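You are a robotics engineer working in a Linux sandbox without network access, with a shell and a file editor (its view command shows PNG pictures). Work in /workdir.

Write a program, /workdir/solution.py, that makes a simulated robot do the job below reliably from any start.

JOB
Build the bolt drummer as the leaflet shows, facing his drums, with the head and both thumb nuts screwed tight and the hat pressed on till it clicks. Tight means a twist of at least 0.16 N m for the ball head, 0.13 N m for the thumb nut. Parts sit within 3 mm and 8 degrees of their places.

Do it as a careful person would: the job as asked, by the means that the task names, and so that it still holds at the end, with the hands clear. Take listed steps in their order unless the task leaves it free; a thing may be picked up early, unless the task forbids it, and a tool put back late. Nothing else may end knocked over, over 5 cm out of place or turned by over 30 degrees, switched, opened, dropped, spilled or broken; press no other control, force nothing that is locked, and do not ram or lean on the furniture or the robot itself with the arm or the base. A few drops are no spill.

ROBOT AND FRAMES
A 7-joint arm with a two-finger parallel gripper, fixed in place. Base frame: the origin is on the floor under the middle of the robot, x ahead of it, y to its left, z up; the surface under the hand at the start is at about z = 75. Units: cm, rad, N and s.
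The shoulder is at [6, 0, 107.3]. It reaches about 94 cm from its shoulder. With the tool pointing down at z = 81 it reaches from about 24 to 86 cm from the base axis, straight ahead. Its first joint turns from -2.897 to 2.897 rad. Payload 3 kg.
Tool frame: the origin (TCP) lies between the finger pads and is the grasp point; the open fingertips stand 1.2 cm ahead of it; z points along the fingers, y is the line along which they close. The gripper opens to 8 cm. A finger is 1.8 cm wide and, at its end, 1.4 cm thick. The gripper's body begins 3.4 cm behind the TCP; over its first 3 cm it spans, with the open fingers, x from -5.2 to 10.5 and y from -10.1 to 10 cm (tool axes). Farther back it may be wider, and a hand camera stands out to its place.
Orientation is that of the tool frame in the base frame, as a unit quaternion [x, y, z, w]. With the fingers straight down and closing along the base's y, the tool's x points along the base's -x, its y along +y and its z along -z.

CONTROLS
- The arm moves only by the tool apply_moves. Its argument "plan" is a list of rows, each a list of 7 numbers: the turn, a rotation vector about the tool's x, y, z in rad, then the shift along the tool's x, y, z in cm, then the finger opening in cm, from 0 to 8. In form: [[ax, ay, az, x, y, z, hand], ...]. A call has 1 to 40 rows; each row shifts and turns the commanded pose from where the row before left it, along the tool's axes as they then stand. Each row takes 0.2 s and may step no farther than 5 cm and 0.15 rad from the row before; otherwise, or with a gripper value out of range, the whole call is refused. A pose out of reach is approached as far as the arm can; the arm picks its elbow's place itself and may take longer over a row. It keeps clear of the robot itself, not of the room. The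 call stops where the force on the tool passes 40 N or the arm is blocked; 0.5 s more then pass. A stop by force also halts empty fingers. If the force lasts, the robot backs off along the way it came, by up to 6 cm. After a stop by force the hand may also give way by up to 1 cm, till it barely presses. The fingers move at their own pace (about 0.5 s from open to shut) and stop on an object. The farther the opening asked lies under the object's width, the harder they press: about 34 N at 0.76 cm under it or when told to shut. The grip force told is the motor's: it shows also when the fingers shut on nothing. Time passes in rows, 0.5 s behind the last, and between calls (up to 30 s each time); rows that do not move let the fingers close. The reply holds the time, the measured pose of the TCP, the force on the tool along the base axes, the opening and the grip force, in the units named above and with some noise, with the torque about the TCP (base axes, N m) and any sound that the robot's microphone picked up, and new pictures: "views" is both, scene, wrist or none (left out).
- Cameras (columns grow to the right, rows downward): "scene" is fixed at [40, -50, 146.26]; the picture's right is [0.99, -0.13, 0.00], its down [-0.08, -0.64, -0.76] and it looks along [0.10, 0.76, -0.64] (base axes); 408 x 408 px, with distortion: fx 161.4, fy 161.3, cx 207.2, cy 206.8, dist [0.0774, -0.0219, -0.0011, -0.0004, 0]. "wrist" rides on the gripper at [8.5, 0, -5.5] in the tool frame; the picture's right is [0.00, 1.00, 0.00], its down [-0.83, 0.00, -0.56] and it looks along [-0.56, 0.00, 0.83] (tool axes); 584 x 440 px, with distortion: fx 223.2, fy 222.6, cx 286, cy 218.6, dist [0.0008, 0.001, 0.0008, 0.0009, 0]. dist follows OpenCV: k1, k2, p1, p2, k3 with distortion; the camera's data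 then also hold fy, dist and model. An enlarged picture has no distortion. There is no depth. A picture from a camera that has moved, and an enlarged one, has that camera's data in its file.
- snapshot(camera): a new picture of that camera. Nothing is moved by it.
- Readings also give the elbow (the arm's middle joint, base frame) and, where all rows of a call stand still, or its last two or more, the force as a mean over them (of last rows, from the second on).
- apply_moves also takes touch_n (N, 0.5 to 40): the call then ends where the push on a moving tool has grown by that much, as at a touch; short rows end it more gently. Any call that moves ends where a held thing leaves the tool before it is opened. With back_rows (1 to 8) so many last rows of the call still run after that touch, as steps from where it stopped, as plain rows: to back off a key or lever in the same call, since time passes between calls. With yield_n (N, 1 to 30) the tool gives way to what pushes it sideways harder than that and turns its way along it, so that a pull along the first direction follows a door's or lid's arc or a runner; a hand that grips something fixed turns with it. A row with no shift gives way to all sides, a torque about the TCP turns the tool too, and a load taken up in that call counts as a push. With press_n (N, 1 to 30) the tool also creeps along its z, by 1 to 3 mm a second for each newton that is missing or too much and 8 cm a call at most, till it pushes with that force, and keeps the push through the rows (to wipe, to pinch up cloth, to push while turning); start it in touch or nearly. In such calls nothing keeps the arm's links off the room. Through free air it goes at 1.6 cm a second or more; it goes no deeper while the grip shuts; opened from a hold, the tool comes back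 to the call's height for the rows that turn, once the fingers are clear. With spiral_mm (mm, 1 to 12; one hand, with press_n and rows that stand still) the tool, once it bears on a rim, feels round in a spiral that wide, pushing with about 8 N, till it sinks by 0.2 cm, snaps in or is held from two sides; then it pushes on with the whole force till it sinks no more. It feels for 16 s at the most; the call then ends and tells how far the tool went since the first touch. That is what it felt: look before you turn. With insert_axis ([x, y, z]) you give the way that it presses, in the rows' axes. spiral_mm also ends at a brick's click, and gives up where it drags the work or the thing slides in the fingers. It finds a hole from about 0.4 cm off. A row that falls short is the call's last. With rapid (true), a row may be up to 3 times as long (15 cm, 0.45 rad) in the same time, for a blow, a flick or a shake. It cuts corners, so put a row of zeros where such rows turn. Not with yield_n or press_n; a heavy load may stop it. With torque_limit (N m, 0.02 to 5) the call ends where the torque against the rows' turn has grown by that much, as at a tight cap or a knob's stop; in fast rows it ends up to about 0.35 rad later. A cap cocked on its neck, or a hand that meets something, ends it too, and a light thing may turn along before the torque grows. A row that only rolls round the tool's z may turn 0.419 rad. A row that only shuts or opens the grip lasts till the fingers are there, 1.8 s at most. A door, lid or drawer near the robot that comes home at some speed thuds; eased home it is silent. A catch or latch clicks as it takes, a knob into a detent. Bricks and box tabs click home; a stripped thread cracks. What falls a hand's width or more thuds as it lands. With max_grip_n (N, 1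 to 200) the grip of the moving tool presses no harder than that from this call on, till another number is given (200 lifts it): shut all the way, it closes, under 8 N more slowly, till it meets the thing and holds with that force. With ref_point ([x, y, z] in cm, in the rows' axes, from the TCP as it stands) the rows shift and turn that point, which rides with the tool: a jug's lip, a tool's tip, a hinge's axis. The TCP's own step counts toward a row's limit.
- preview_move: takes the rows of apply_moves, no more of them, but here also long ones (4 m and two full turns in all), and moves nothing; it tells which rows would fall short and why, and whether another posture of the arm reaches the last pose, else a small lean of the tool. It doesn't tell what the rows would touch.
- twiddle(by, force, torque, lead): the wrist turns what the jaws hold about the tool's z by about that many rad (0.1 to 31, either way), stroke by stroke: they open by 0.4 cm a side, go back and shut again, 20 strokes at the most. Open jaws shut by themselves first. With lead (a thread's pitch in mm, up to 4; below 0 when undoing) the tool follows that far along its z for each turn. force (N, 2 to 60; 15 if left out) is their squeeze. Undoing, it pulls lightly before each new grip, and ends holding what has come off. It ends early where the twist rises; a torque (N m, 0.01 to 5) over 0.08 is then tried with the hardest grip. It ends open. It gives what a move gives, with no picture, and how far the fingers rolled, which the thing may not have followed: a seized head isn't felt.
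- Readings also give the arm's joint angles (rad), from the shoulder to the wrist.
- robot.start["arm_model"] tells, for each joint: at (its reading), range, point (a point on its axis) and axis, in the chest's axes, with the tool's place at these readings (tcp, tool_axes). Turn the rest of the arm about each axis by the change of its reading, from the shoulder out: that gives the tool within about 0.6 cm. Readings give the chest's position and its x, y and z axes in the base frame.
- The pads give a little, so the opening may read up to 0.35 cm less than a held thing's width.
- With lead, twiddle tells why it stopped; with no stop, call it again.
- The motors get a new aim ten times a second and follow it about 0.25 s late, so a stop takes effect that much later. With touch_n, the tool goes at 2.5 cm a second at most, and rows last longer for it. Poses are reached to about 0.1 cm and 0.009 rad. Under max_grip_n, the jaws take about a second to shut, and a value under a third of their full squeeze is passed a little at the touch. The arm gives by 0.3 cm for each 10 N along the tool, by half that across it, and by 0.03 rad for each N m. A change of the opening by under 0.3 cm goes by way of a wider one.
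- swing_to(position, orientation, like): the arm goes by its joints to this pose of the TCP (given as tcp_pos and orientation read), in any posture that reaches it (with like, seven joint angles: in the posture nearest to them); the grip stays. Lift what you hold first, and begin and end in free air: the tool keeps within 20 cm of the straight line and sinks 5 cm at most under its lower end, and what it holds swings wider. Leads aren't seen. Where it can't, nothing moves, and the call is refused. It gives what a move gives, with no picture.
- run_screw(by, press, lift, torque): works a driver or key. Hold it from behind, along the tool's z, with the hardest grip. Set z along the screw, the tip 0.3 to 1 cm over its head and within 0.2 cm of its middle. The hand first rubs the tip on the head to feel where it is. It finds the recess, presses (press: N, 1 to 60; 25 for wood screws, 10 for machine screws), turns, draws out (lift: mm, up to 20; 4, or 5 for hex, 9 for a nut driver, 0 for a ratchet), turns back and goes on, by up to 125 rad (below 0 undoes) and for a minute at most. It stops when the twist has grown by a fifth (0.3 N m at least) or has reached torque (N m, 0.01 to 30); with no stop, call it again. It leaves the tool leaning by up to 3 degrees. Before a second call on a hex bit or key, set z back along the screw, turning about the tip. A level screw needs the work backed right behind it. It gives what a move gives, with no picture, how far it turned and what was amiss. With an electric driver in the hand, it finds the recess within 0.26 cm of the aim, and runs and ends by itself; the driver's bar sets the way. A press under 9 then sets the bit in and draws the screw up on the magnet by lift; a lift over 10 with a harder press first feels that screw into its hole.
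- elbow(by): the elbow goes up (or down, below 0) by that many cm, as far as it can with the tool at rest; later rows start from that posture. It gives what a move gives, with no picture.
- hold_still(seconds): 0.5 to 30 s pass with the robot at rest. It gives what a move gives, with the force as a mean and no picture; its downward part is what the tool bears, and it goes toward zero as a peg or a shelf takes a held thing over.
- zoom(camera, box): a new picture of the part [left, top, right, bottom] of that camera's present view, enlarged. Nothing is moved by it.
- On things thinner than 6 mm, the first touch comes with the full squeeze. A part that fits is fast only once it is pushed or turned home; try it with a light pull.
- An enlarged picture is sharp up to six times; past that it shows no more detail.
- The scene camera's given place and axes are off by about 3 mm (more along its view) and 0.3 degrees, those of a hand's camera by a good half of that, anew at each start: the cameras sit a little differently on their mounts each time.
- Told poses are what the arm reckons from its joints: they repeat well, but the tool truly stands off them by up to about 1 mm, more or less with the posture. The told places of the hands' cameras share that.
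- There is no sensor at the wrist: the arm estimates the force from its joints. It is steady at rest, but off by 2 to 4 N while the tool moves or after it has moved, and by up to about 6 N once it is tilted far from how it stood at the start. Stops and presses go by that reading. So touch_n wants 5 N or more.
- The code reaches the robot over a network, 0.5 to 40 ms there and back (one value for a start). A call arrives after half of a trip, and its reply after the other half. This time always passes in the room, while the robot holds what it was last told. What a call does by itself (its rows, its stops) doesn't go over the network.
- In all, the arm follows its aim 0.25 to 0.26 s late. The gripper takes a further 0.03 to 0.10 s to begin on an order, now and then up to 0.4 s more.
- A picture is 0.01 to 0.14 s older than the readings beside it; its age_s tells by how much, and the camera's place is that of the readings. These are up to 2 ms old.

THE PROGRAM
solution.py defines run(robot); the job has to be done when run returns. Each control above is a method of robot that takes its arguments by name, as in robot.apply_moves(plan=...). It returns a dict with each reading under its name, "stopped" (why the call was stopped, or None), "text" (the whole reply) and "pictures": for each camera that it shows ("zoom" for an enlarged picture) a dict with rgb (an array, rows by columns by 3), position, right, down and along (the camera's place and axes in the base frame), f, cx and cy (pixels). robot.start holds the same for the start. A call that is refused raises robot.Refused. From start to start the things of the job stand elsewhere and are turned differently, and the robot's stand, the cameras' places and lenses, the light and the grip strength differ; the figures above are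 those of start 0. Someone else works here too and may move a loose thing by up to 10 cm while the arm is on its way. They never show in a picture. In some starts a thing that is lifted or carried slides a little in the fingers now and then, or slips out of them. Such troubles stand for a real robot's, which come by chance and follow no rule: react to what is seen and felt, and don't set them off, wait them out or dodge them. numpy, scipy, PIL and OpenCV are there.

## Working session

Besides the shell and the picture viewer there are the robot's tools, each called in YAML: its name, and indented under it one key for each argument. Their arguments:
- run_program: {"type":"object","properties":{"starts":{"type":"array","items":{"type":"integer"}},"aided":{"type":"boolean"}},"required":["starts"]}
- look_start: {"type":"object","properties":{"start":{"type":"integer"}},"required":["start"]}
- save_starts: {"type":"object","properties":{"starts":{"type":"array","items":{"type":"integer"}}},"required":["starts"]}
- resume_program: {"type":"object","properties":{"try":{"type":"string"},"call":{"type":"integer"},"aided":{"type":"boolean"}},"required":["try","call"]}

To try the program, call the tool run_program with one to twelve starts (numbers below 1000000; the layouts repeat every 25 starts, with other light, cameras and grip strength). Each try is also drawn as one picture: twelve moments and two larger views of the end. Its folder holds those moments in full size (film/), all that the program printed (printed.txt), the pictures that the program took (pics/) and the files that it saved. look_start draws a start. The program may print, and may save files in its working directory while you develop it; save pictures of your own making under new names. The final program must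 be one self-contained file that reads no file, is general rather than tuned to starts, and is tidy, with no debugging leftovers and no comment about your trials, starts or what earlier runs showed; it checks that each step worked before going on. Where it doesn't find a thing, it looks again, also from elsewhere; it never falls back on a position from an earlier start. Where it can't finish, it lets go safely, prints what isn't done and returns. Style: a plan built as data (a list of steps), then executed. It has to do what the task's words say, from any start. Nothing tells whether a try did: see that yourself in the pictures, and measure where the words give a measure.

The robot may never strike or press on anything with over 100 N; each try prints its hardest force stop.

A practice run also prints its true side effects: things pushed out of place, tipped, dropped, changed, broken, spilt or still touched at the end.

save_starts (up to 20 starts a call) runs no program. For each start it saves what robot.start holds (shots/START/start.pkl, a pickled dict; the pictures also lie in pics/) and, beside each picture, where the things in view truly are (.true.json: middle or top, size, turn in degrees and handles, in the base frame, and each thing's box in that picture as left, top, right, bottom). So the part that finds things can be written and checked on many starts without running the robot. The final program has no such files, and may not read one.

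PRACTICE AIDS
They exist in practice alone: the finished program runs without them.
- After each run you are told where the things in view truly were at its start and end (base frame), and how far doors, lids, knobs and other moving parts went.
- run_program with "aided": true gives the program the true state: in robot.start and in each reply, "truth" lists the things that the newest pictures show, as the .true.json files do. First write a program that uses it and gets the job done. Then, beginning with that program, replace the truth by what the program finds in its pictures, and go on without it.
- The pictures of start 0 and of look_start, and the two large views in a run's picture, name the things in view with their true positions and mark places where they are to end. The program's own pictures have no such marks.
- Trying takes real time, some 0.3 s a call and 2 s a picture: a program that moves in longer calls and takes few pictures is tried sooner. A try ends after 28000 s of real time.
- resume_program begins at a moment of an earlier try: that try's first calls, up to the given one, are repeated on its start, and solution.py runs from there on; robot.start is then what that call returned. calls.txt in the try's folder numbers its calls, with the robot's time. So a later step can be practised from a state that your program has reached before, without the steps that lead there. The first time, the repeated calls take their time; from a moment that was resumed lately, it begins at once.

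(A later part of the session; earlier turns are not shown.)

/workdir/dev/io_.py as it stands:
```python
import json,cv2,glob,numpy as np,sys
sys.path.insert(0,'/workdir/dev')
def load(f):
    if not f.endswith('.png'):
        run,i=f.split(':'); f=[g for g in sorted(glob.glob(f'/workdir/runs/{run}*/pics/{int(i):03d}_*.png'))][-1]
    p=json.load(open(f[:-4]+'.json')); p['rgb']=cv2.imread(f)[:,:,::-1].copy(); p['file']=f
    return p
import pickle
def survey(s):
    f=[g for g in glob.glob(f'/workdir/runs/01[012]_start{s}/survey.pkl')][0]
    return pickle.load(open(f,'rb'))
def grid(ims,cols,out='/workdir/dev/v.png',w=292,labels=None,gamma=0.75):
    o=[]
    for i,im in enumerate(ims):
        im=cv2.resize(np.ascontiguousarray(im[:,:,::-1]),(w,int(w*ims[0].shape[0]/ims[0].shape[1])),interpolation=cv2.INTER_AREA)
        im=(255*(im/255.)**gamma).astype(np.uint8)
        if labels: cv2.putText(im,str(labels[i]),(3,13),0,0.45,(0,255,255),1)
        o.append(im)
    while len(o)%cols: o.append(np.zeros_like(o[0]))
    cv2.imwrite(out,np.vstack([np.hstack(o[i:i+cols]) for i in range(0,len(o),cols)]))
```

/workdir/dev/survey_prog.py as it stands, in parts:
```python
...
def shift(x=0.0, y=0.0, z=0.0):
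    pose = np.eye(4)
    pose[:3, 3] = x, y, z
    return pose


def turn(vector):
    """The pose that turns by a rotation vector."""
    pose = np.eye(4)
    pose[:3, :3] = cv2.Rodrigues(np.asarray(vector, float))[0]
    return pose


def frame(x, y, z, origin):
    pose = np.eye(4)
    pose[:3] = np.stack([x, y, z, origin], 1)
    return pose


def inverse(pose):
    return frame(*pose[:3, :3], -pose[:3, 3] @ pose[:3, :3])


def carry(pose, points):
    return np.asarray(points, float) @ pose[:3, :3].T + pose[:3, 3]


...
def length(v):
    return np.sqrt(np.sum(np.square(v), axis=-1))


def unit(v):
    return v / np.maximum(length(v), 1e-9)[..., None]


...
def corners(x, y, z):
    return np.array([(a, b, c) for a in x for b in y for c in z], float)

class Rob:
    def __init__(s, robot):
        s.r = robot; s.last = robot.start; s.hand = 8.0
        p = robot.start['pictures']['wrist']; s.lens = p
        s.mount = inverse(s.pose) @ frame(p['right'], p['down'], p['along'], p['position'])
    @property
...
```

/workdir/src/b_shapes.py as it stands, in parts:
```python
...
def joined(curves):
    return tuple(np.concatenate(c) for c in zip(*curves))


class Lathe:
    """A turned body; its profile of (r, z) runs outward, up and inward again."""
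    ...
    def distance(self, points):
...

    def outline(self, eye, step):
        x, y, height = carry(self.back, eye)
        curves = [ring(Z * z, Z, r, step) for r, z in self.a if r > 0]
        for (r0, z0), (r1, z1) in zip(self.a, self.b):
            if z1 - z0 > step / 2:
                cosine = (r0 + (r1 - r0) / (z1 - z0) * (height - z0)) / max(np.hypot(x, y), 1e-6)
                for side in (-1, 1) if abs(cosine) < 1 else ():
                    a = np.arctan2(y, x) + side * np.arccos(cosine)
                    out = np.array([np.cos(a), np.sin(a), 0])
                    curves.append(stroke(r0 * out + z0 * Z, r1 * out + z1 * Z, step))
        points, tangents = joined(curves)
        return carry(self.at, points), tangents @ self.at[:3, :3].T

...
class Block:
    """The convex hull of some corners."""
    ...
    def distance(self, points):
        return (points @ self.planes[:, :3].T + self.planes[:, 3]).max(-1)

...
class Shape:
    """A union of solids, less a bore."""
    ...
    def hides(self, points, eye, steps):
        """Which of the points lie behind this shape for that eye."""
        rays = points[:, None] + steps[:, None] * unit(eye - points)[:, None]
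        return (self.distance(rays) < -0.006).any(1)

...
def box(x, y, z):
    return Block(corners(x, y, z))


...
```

View /workdir/dev/v.png

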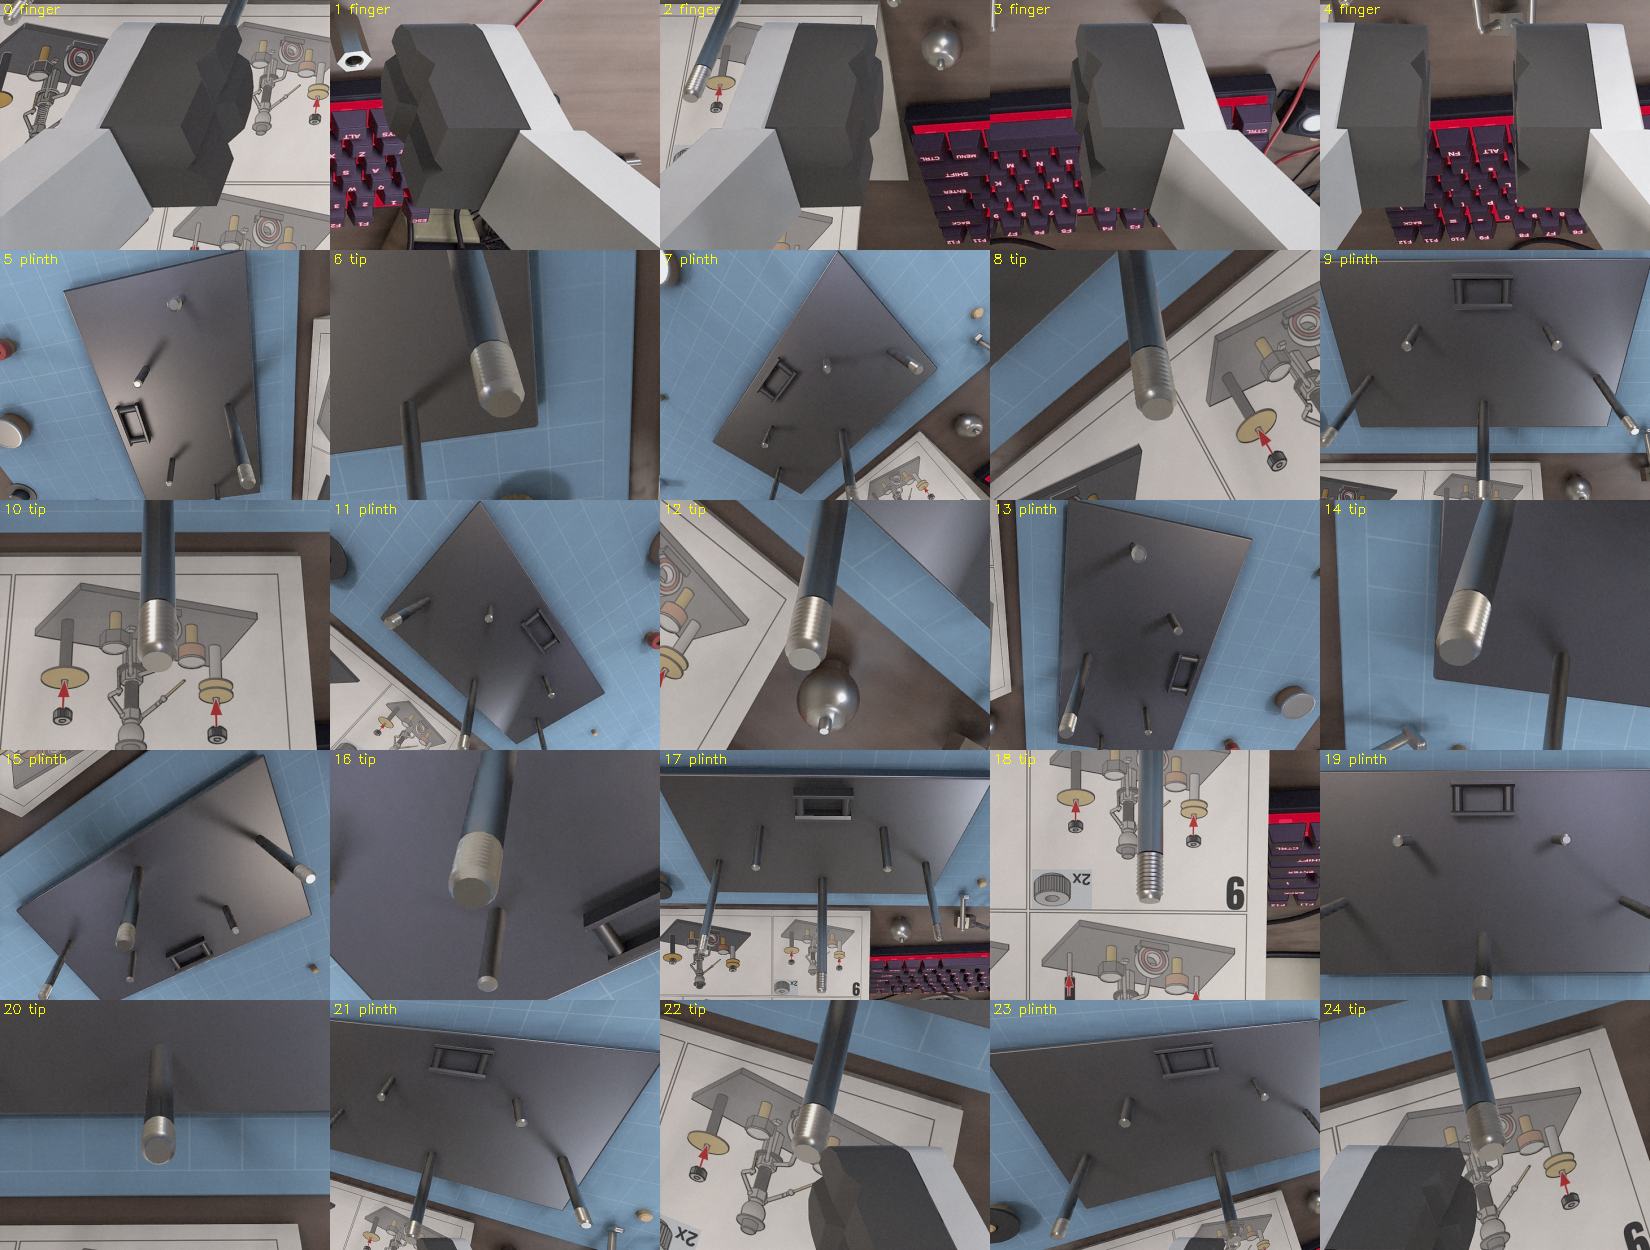

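View /workdir/dev/v2.png

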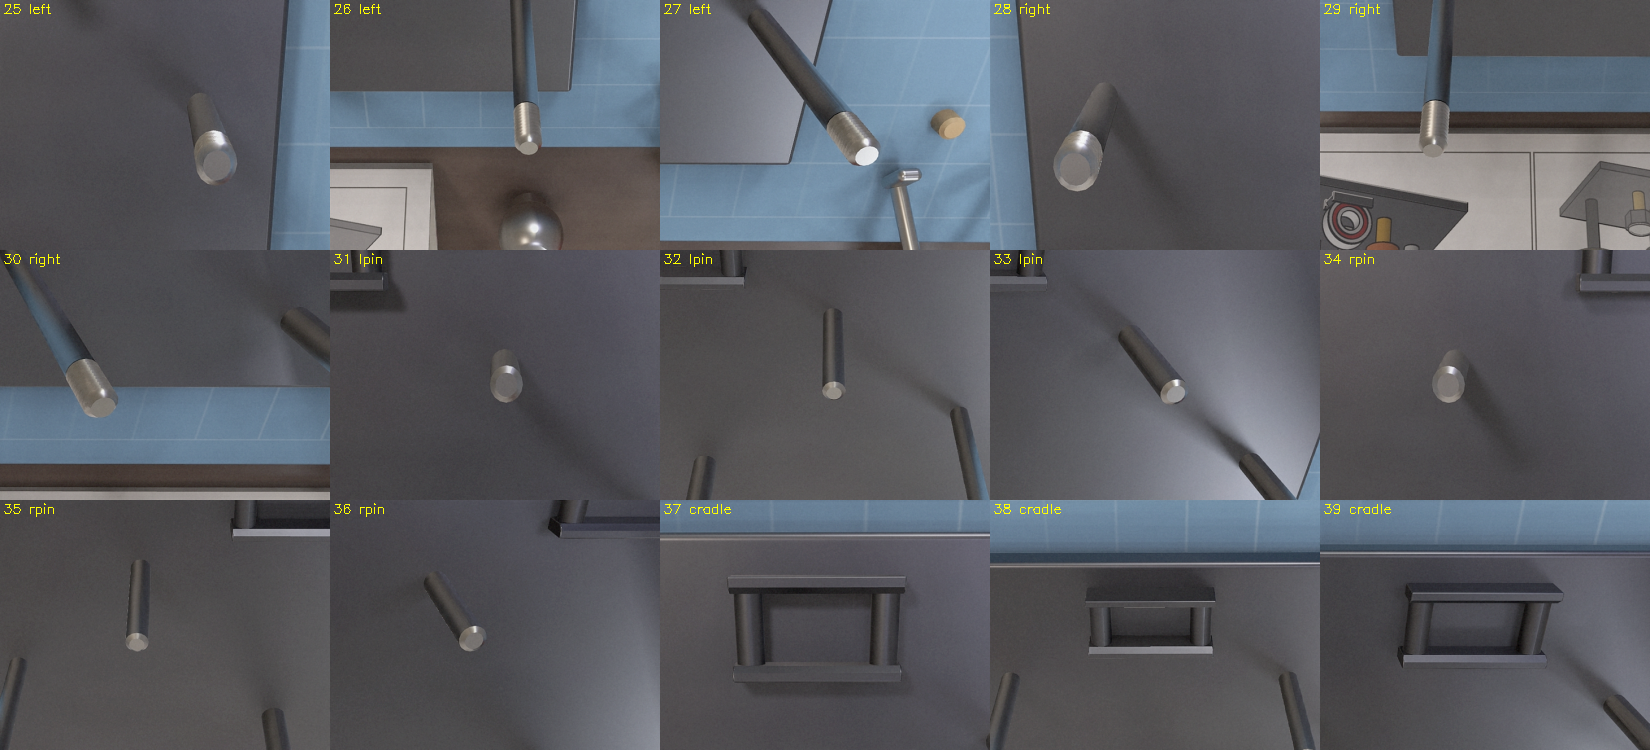

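```bash
cd /workdir && cat > src/d_sight.py <<'E'


# ---------------------------------------------------------------- fitting shapes to pictures

class View:
    """An undistorted picture with its camera, and the edges in it."""

    def __init__(self, picture, correction=np.eye(4)):
        told = frame(picture["right"], picture["down"], picture["along"], picture["position"])
        self.pose = told @ correction
        self.rgb, self.f, self.middle = picture["rgb"], picture["f"], np.array([picture["cx"], picture["cy"]])
        self.size = np.array(self.rgb.shape[1::-1])

    @property
    def eye(self):
        return self.pose[:3, 3]

    def project(self, points):
        p = (points - self.eye) @ self.pose[:3, :3]
        return p[..., :2] / np.maximum(p[..., 2:], 0.1) * self.f + self.middle

    def rays(self, pixels):
        p = (pixels - self.middle) / self.f
        return np.concatenate([p, np.ones_like(p[..., :1])], -1) @ self.pose[:3, :3].T

    def on_level(self, pixels, z):
        rays = self.rays(pixels)
        return self.eye + rays * (z - self.eye[2]) / np.minimum(rays[..., 2:], -1e-3)

    def shows(self, points, margin=2):
        pixels = self.project(points)
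        return ((pixels > margin) & (pixels < self.size - 1 - margin)).all(-1)

    def scale(self, point):
        """Pixels per cm at that point."""
        return self.f / max((point - self.eye) @ self.pose[:3, 2], 1.0)

    @cached_property
    def edges(self):
        return edge_field(self.rgb)

    def colours(self, points):
        return sample(self.rgb, self.project(points)[None])[0].astype(float)


def sample(image, pixels):
    return cv2.remap(image, pixels.astype(np.float32), None, cv2.INTER_LINEAR, borderMode=cv2.BORDER_CONSTANT)


def edge_field(rgb, blur=0.9):
    """Each pixel's colour gradient as a vector of doubled angle, in squared units of the grain."""
    image = cv2.GaussianBlur(np.sqrt(rgb.astype(np.float32) + 12), (0, 0), blur)
    gx, gy = cv2.Sobel(image, -1, 1, 0), cv2.Sobel(image, -1, 0, 1)
    tensor = np.stack([(gx * gx - gy * gy).sum(-1), 2 * (gx * gy).sum(-1)], -1)
    grain = np.percentile(length(tensor[::4, ::4]), 35) + 0.02
    return tensor / np.float32(grain)


class Trace:
    """The edges that a view shows beside some outline points."""
    CLEAR = 30.0

    def __init__(self, view, points, tangents, reach):
        self.view, self.points = view, points
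        self.pixels = view.project(points)
        along = unit(view.project(points + 0.01 * tangents) - self.pixels)
        self.normals = along[:, ::-1] * [1, -1]
        steps = np.arange(-np.ceil(reach) - 1, np.ceil(reach) + 2)
        tensor = sample(view.edges, self.pixels[:, None] + steps[:, None] * self.normals[:, None])
        nx, ny = self.normals.T[..., None]
        energy = 3 * (tensor[..., 0] * (nx * nx - ny * ny) + tensor[..., 1] * 2 * nx * ny) - 2 * length(tensor)
        strength = np.sqrt(np.maximum(energy, 0))
        before, here, after = strength[:, :-2], strength[:, 1:-1], strength[:, 2:]
        peak = (here > before) & (here >= after)
        self.offsets = steps[1:-1] + peak * 0.5 * (after - before) / np.maximum(2 * here - before - after, 1e-6)
        self.weights = peak * here ** 2 / (here ** 2 + self.CLEAR)

    def match(self, moved, sigma):
        """For outline points moved so far along their normals: the way to the best edge, and its worth."""
        gaps = self.offsets - moved[:, None]
        worth = self.weights * np.exp(-0.5 * (gaps / sigma) ** 2)
        best = np.arange(len(worth)), worth.argmax(1)
        return gaps[best], worth[best]

    def slopes(self, pivot):
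        """How a turn about the pivot and a shift move each point along its normal, in pixels."""
        view = self.view
        p = (self.points - view.eye) @ view.pose[:3, :3]
        inward = -(self.normals * p[:, :2]).sum(1) / p[:, 2]
        shifts = np.column_stack([self.normals, inward]) * view.f / p[:, 2:] @ view.pose[:3, :3].T
        return np.hstack([np.cross(self.points - pivot, shifts), shifts])


def seen_outline(shape, pose, view, covers=(), spacing=4.0):
    """The outline points and tangents of a shape that a view shows past the covering (shape, pose) pairs."""
    step = max(spacing / view.scale(carry(pose, shape.centre)), shape.radius / 60)
    points, tangents = shape.outline(carry(inverse(pose), view.eye), step)
    points, tangents = carry(pose, points), tangents @ pose[:3, :3].T
    keep = view.shows(points)
    for cover, place in covers:
        back = inverse(place)
        keep[keep] = ~cover.covers(carry(back, points[keep]), carry(back, view.eye))
    return points[keep], tangents[keep]


def nudged(pose, pivot, change):
    return shift(*(pivot + change[3:])) @ turn(change[:3]) @ shift(*-pivot) @ pose


def fit(shape, pose, views, freedom, reach, covers=(), pivot=None):
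    """Moves a shape until its outline lies on the edges in the views.

    The columns of freedom are the likely changes (turn about the pivot, shift); reach is how far
    the outline may be off, in cm. Returns the pose and the share of the outline that was found.
    """
    start, amounts, support = pose, np.zeros(freedom.shape[1]), 0.0
    pivot = carry(pose, shape.centre) if pivot is None else pivot
    scales = [view.scale(pivot) for view in views]
    while True:
        sigmas = [max(reach * s / 2, 0.9) for s in scales]
        outlines = [seen_outline(shape, pose, view, covers) for view in views]
        traces = [(Trace(view, *outline, 3 * sigma), sigma)
                  for view, outline, sigma in zip(views, outlines, sigmas) if len(outline[0])]
        if not traces:
            return start, 0.0
        slopes = [trace.slopes(pivot + (freedom @ amounts)[3:]) @ freedom for trace, _ in traces]
        traced = amounts
        for _ in range(6):
            normal, pull, worths = np.eye(len(amounts)), -amounts, []
            for (trace, sigma), slope in zip(traces, slopes):
                gaps, worth = trace.match(slope @ (amounts - traced), sigma)
                weighted = slope.T * worth / (3 * sigma) ** 2
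                normal, pull = normal + weighted @ slope, pull + weighted @ gaps
                worths.append(worth)
            amounts = amounts + np.linalg.solve(normal, pull)
            support = float(np.concatenate(worths).mean())
        pose = nudged(start, pivot, freedom @ amounts)
        if max(sigmas) <= 0.9:
            return pose, support
        reach *= 0.45


def loose(turns, shifts, axes=np.eye(4)):
    """Freedom to turn about and shift along the given axes by about so much."""
    return np.kron(np.eye(2), axes[:3, :3]) * np.concatenate([np.broadcast_to(turns, 3), np.broadcast_to(shifts, 3)])
E
python3 - <<'E'
import re
s=open('/workdir/src/b_shapes.py').read()
s=s.replace('''    def outline(self, eye, step):
        points, tangents = joined([s.outline(eye, step) for s in self.solids + ((self.bore,) if self.bore else ())])''','''    def covers(self, points, eye):
        """Which of some points off this shape it hides from that eye."""
        sights, hidden = unit(eye - points), np.zeros(len(points), bool)
        middle = ((self.centre - points) * sights).sum(1)
        near = length(points + middle[:, None] * sights - self.centre) < self.radius
        points, sights, way = points[near], sights[near], np.maximum(middle[near] - self.radius, 0.05)
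        gap = np.zeros(len(points))
        for _ in range(14):
            gap = self.distance(points + way[:, None] * sights)
            way += np.maximum(gap, 0)
        hidden[near] = gap < 0.02
        return hidden

    def outline(self, eye, step):
        points, tangents = joined([s.outline(eye, step) for s in self.solids + ((self.bore,) if self.bore else ())])''')
open('/workdir/src/b_shapes.py','w').write(s)
E
cat > dev/lib.py <<'E'
import glob,sys
sys.path.insert(0,'/workdir/dev')
for _f in sorted(glob.glob('/workdir/src/*.py')): exec(compile(open(_f).read(),_f,'exec'))
from io_ import *
np.set_printoptions(precision=3,suppress=True,linewidth=150)
def overlay(view,items,crop=None,covers=(),up=2,spacing=4):
    im=view.rgb.copy(); im=cv2.resize(im,None,fx=up,fy=up,interpolation=cv2.INTER_CUBIC); allp=[]
    for k,(sh,po) in enumerate(items):
        p,t=seen_outline(sh,po,view,covers,spacing); uv=(view.project(p)+0.5)*up-0.5; allp.append(uv)
        for u in uv: cv2.circle(im,(int(u[0]*16),int(u[1]*16)),14,[(0,255,0),(255,0,255),(255,255,0)][k%3],-1,cv2.LINE_AA,4)
    if crop:
        uv=np.vstack(allp)
        if len(uv):
            c=(uv.min(0)+uv.max(0))/2; h=max(((uv.max(0)-uv.min(0))/2*crop).max(),40*up)
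            im=cv2.getRectSubPix(im,(int(2*h),int(2*h)),(float(c[0]),float(c[1])))
        else: im=im[:400,:400]
    return im
def support(shape,pose,views,sigma=1.0,covers=()):
    w=[]
    for v in views:
        p,t=seen_outline(shape,pose,v,covers)
        if len(p): w.append(Trace(v,p,t,3*sigma).match(np.zeros(len(p)),sigma)[1])
    return np.concatenate(w).mean()
def model():
    return pickle.load(open('/workdir/runs/013_start1/model.pkl','rb'))
E
cat > /tmp/a.py <<'E'
exec(open('/workdir/dev/lib.py').read())
m=model(); P=m['pics']; B=m['B']
def post(u,v,r,top,b=0.15):
    return Lathe((0,76.3),(r,76.3),(r,top-b),(r-b,top),(0,top),at=shift(u,v))
pl=Shape(box((-9,9),(-0.5,10.5),(75.6,76.3)),post(0,8.5,.4,86.6),post(-7.3,6.5,.3,83),post(7.3,6.5,.3,84),post(-3.8,3.3,.3,79.5,.1),post(3.8,3.3,.3,79.5,.1))
V=[View(P[i][1]) for i in (5,9,11,15,17,21)]
grid([overlay(v,[(pl,B)]) for v in V],3,w=620)
E
python3 /tmp/a.py
```

```text
(no output)
```

View /workdir/dev/v.png

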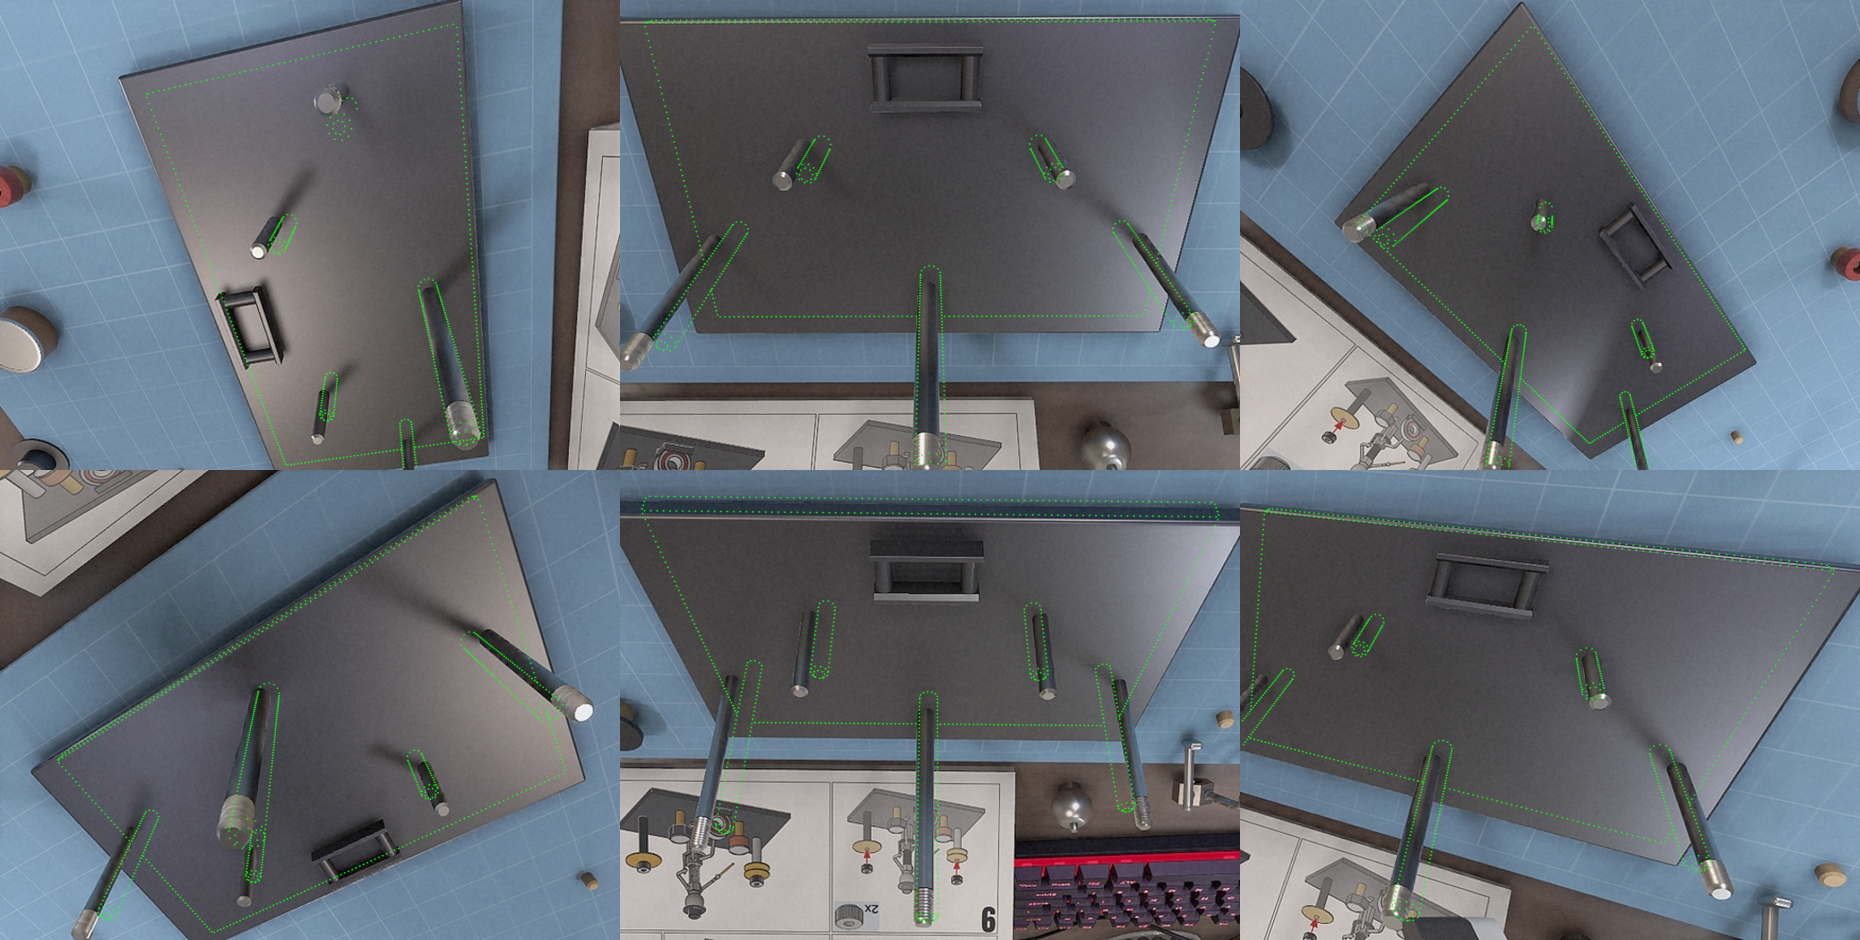

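```bash
cd /workdir && cat >> dev/lib.py <<'E'
def raw_outline(shape,eye,step):
    return joined([s.outline(eye,step) for s in shape.solids+((shape.bore,) if shape.bore else ())])
def pose6(x): return shift(*x[3:6])@turn(x[:3])
def dimfit(make,p0,sd,pics,sig=(8,5,3,2,1.4,1,1,1),quiet=False):
    """make(p)->(items[(shape,pose,[pic idx])], corr or list of corr); p0, sd dicts"""
    names=[k for k in p0 if sd.get(k,0)>0]; p=dict(p0); base=[View(q) for q in pics]; told=[v.pose.copy() for v in base]
    S=np.array([sd[k] for k in names])
    def cams(c): return [t@(c[i] if isinstance(c,list) else c) for i,t in enumerate(told)]
    for s in sig:
        items,c=make(p); C=cams(c); rec=[]
        for k,(sh,po,idx) in enumerate(items):
            for i in idx:
                v=base[i]; v.pose=C[i]; eye=carry(inverse(po),v.eye); step=max(4.0/v.scale(carry(po,sh.centre)),sh.radius/60)*1.00137
                P,T=raw_outline(sh,eye,step)
                keep=(np.abs(sh.distance(P))<0.004)&(length(np.cross(T,unit(eye-P)))>0.2)&v.shows(carry(po,P))
                keep[keep]=~sh.hides(P[keep],eye,sh.SIGHT_STEPS)
                if keep.any(): rec.append((k,i,step,keep,Trace(v,carry(po,P[keep]),T[keep]@po[:3,:3].T,3*s)))
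        J=[np.zeros((r[3].sum(),len(names))) for r in rec]
        for j,n in enumerate(names):
            q=dict(p); q[n]+=1e-5; it,c=make(q); C=cams(c)
            for r,(k,i,step,keep,tr) in enumerate(rec):
                sh,po,_=it[k]; v=base[i]; v.pose=C[i]; P,_=raw_outline(sh,carry(inverse(po),v.eye),step)
                if len(P)==len(keep):
                    d=((v.project(carry(po,P[keep]))-tr.pixels)*tr.normals).sum(1)/1e-5; d[np.abs(d)>5000]=0; J[r][:,j]=d
        x=np.zeros(len(names)); off=np.array([p[k]-p0[k] for k in names])
        for _ in range(8):
            N=np.diag(1/S**2); g=-(off+x)/S**2; W=[]
            for (k,i,step,keep,tr),j in zip(rec,J):
                gap,w=tr.match(j@x,s); A=j.T*w/(2*s)**2; N=N+A@j; g=g+A@gap; W.append(w)
            x+=np.linalg.solve(N,g)
        for n,d in zip(names,x): p[n]+=d
    if not quiet:
        e=np.sqrt(np.diag(np.linalg.inv(N)))
        print('support',round(np.concatenate(W).mean(),3),' '.join(f'{n}={p[n]:.3f}' + (f'(±{ee:.2f})' if ee>0.02 else '') for n,ee in zip(names,e)))
    items,c=make(p)
    for v,C in zip(base,cams(c)): v.pose=C
    return p,base
def six(p,n): return pose6(np.array([p.get(n+k,0) for k in ('a','b','c','x','y','z')]))
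def sixp(n,r,t): return {n+k:0.0 for k in 'abcxyz'},{n+k:v for k,v in zip('abcxyz',[*np.broadcast_to(r,3),*np.broadcast_to(t,3)])}
E
cat > /tmp/a.py <<'E'
exec(open('/workdir/dev/lib.py').read())
from scipy.optimize import least_squares
m=model(); P=m['pics']; B=m['B']
cl={'c':{6:(173,152),8:(166,157),10:(157,161),12:(144,158),14:(138,149),16:(143,142),18:(160,151),20:(158,149),22:(148,150),24:(170,151)},
'l':{25:(217,165),26:(199,148),27:(206,155)},'r':{28:(85,171),29:(113,150),30:(101,156)},'lp':{31:(178,135),32:(173,141),33:(185,143)},'rp':{34:(128,136),35:(137,144),36:(141,139)}}
def res(x):
    C=pose6(x[:6]); r=[x[:3]/0.005,x[3:6]/0.3]
    for k,(n,d) in enumerate(cl.items()):
        for i,uv in d.items(): r.append((View(P[i][1],C).project(carry(B,x[6+3*k:9+3*k]))-(np.array(uv)+.5)*584/330+.5)/4)
    return np.concatenate(r)
o=least_squares(res,np.r_[np.zeros(6),0,8.5,86.6,-7.3,6.5,83,7.3,6.5,84,-4,3,79,4,3,79]); print(o.x[:6],o.x[6:].reshape(-1,3),o.fun.std()*4)
E
python3 /tmp/a.py
```

```text
[ 0.001  0.001  0.     0.137 -0.117 -0.375] [[-0.016  8.738 86.651]
 [-8.234  6.658 83.472]
 [ 8.164  6.685 84.42 ]
 [-4.236  3.055 80.156]
 [ 4.292  3.064 80.163]] 1.7406700443986625
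```

```bash
cd /workdir && cat > /tmp/a.py <<'E'
exec(open('/workdir/dev/lib.py').read())
m=model(); P=m['pics']; B=m['B']
def post(u,v,r,z0,top,b,h,th=None,r2=None):
    pr=[(0,z0),(r,z0)]+([(r,top-th),(r2,top-th+0.001)] if th else [])+[(r2 or r,top-h),((r2 or r)-b,top),(0,top)]
    return Lathe(*pr,at=shift(u,v))
p0=dict(hw=9.7,hd=5.8,zt=76.35,cv=8.7,cz=86.6,su=8.2,sv=6.65,lz=83.4,rz=84.4,pu=4.25,pv=3.05,pz=80.1,rc=.4,rs=.3,rp=.3,bc=.12,hc=.15,bs=.12,hs=.15,bp=.1,hp=.1,tc=1.2,ts=1.2,rc2=.4,rs2=.3,kw=1.55,k0=.1,k1=.4,k2=1.7,k3=2,kz=77)
sd={k:0.2 for k in p0}; sd['cz']=0
for n,r,t in (('C',.005,.3),('B',(0,0,.01),(.2,.2,.2))):
    a,b=sixp(n,r,t); p0.update(a); sd.update(b)
p0.update(Cx=.137,Cy=-.117,Cz=-.375)
for k in ('kw','k0','k1','k2','k3','kz'): sd[k]=0
def shape(p):
    g=p.get
    return Shape(box((-g('hw'),g('hw')),(5-g('hd'),5+g('hd')),(75.6,g('zt'))),post(0,g('cv'),g('rc'),76,g('cz'),g('bc'),g('hc'),g('tc'),g('rc2')),
      post(-g('su'),g('sv'),g('rs'),76,g('lz'),g('bs'),g('hs'),g('ts'),g('rs2')),post(g('su'),g('sv'),g('rs'),76,g('rz'),g('bs'),g('hs'),g('ts'),g('rs2')),
      *[post(s*g('pu'),g('pv'),g('rp'),76,g('pz'),g('bp'),g('hp')) for s in (-1,1)])
pics=[q[1] for q in P[5:40]]
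def make(p): return [(shape(p),B@six(p,'B'),range(35))],six(p,'C')
import time; t=time.time()
p,V=dimfit(make,p0,sd,pics,sig=(8,5,3,2,1.4,1,1)); print(time.time()-t)
pickle.dump(p,open('/tmp/pl.pkl','wb'))
it=[(shape(p),B@six(p,'B'))]
grid([overlay(V[i-5],it,spacing=8) for i in (5,9,17,10,14,18,26,32,38)],3,w=620)
E
python3 /tmp/a.py
```

```text
support 0.571 hw=9.923 hd=5.942 zt=76.583 cv=8.775 su=8.216 sv=6.583 lz=83.471 rz=84.494 pu=4.209 pv=2.982 pz=80.149 rc=0.385 rs=0.285 rp=0.285 bc=0.099 hc=0.219 bs=0.100 hs=0.130 bp=-0.002 hp=0.005 tc=1.358 ts=1.176 rc2=0.397 rs2=0.299 Ca=-0.001 Cb=-0.001 Cc=0.000 Cx=0.173 Cy=-0.188 Cz=-0.464 Bc=-0.001 Bx=-0.024 By=-0.007 Bz=0.059
24.817325115203857
```

View /workdir/dev/v.png

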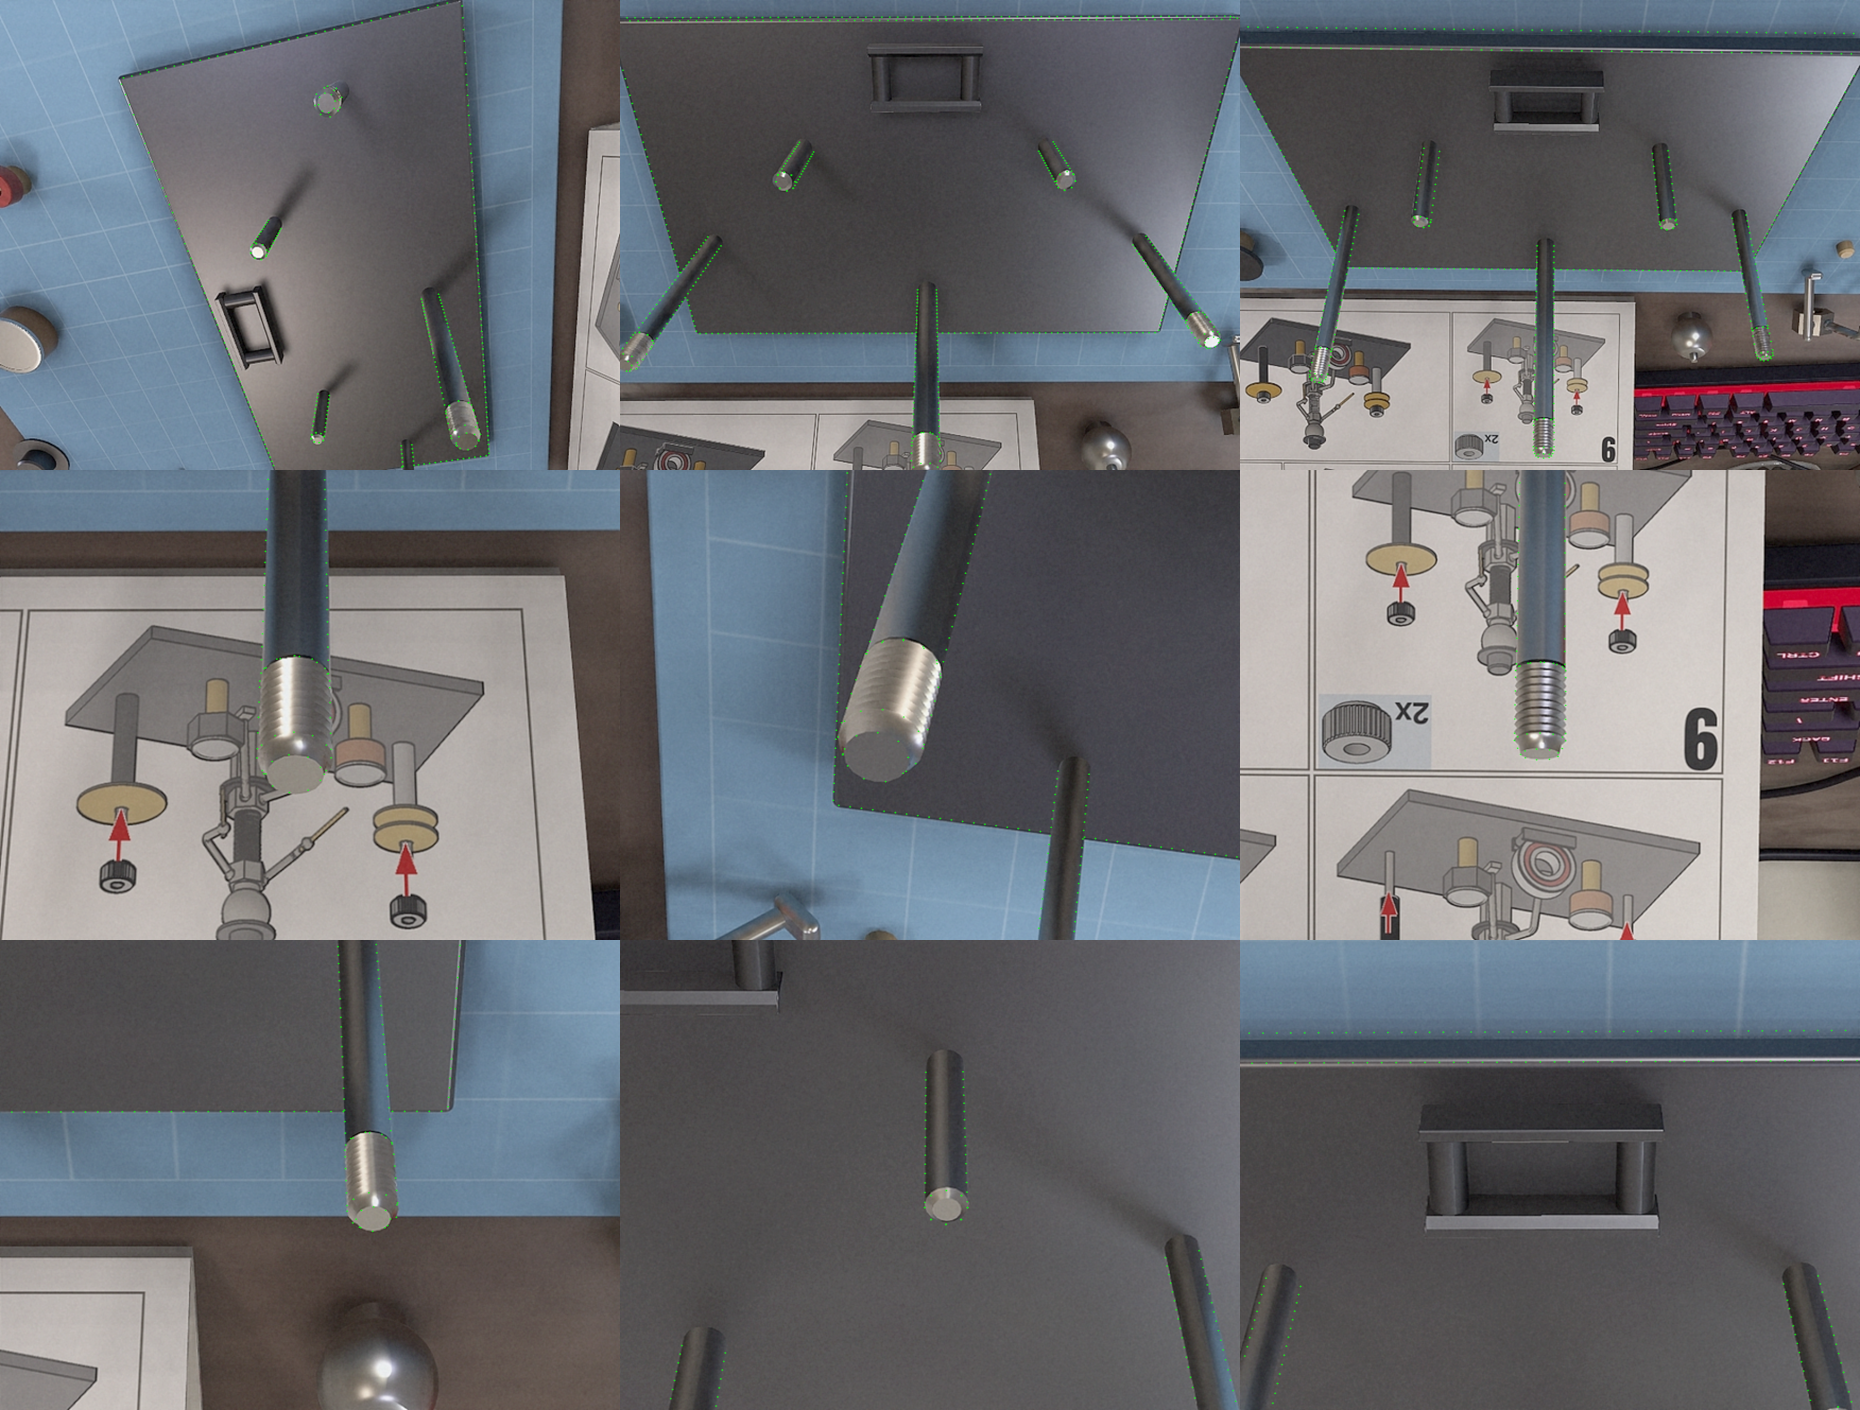

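```bash
cd /workdir && cat > /tmp/a.py <<'E'
exec(open('/workdir/dev/lib.py').read())
m=model(); P=m['pics']; B=m['B']
def post(u,v,r,z0,top,b,h,th=None,r2=None):
    pr=[(0,z0),(r,z0)]+([(r,top-th),(r2,top-th+0.001)] if th else [])+[(r2 or r,top-h),((r2 or r)-b,top),(0,top)]
    return Lathe(*pr,at=shift(u,v))
p0=pickle.load(open('/tmp/pl.pkl','rb'))
p0.update(hw=10,hd=6,zt=76.6,cv=8.8,su=8.2,sv=6.6,pu=4.2,pv=3.0,pz=80.22,bp=.1,hp=.1,kw=1.55,k0=0,k1=.25,k2=1.55,k3=1.8,kz=77.2,ru=1.2,rr=.25,rz2=76.85,bv=.08)
sd={k:0.1 for k in p0}
for k in ('hw','hd','zt','cz'): sd[k]=0
for n,r,t in (('C',.005,.3),('B',(0,0,.01),(.2,.2,.2))):
    a,b=sixp(n,r,t); sd.update(b)
def shape(p):
    g=p.get; b=g('bv')
    return Shape(Block(np.vstack([corners((-10,10),(-1,11),(75.6,76.6-b)),corners((-10+b,10-b),(-1+b,11-b),(76.6,))])),post(0,g('cv'),g('rc'),76,g('cz'),g('bc'),g('hc'),g('tc'),g('rc2')),
      post(-g('su'),g('sv'),g('rs'),76,g('lz'),g('bs'),g('hs'),g('ts'),g('rs2')),post(g('su'),g('sv'),g('rs'),76,g('rz'),g('bs'),g('hs'),g('ts'),g('rs2')),
      *[post(s*g('pu'),g('pv'),g('rp'),76,g('pz'),g('bp'),g('hp')) for s in (-1,1)],
      box((-g('kw'),g('kw')),(g('k0'),g('k1')),(76,g('kz'))),box((-g('kw'),g('kw')),(g('k2'),g('k3')),(76,g('kz'))),
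      *[Lathe((0,0.2),(g('rr'),0.2),(g('rr'),1.6),(0,1.6),at=shift(s*g('ru'),0,g('rz2'))@turn(-X*np.pi/2)) for s in (-1,1)])
pics=[q[1] for q in P[5:40]]
def make(p): return [(shape(p),B@six(p,'B'),range(35))],six(p,'C')
p,V=dimfit(make,p0,sd,pics,sig=(4,3,2,1.4,1,1))
pickle.dump(p,open('/tmp/pl2.pkl','wb'))
it=[(shape(p),B@six(p,'B'))]
grid([overlay(V[i-5],it,spacing=5)[200:700,250:900] for i in (37,38,39,31,33,18)],3,w=620)
for v in V:
    po,s=fit(it[0][0],it[0][1],[v],loose(0,[.2,.2,0.001],B),0.1); print((carry(inverse(it[0][1]),po[:3,3])*10).round(1)[:2],round(s,2),end=' | ')
E
python3 /tmp/a.py
```

```text
support 0.558 cv=8.799 su=8.217 sv=6.607 lz=83.459 rz=84.489 pu=4.208 pv=3.010 pz=80.137 rc=0.385 rs=0.286 rp=0.287 bc=0.098 hc=0.225 bs=0.102 hs=0.133 bp=-0.002 hp=0.007 tc=1.371 ts=1.174 rc2=0.397 rs2=0.299 kw=1.810 k0=0.042 k1=0.042 k2=1.585 k3=1.621 kz=77.260 Ca=0.000 Cb=-0.002 Cc=-0.000 Cx=0.183 Cy=-0.164 Cz=-0.468 Bc=-0.001 Bx=-0.025 By=-0.032 Bz=0.072 ru=1.340 rr=0.211 rz2=76.950 bv=0.077
[0. 0.] 0.61 | [0.1 0. ] 0.67 | [-0.  -0.4] 0.62 | [-0.1 -0.2] 0.66 | [-0. -0.] 0.55 | [-0.2  0.2] 0.6 | [0.1 0.1] 0.6 | [ 0.1 -0. ] 0.62 | [ 0.2 -0. ] 0.59 | [-0.1 -0.1] 0.68 | [-0.   0.1] 0.55 | [-0.  0.] 0.49 | [0. 0.] 0.56 | [-0.  -0.4] 0.56 | [-0.1  0. ] 0.55 | [-0.1  0.1] 0.46 | [0.1 0.1] 0.55 | [0.1 0. ] 0.64 | [-0.1  0. ] 0.48 | [ 0.1 -0.5] 0.64 | [-0.1 -0.1] 0.52 | [-0.1  0.1] 0.75 | [-0.1  0.2] 0.65 | [-0.7 -0. ] 0.63 | [-0.1 -0. ] 0.68 | [-0.3 -0.2] 0.48 | [ 0.2 -0.3] 0.38 | [ 0.  -0.6] 0.64 | [0.2 0. ] 0.52 | [ 0.9 -0.3] 0.35 | [ 0. -0.] 0.41 | [ 1.3 -0.5] 0.33 | [-0.1 -0. ] 0.57 | [-0.   0.4] 0.41 | [ 0. -0.] 0.47 | 
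```

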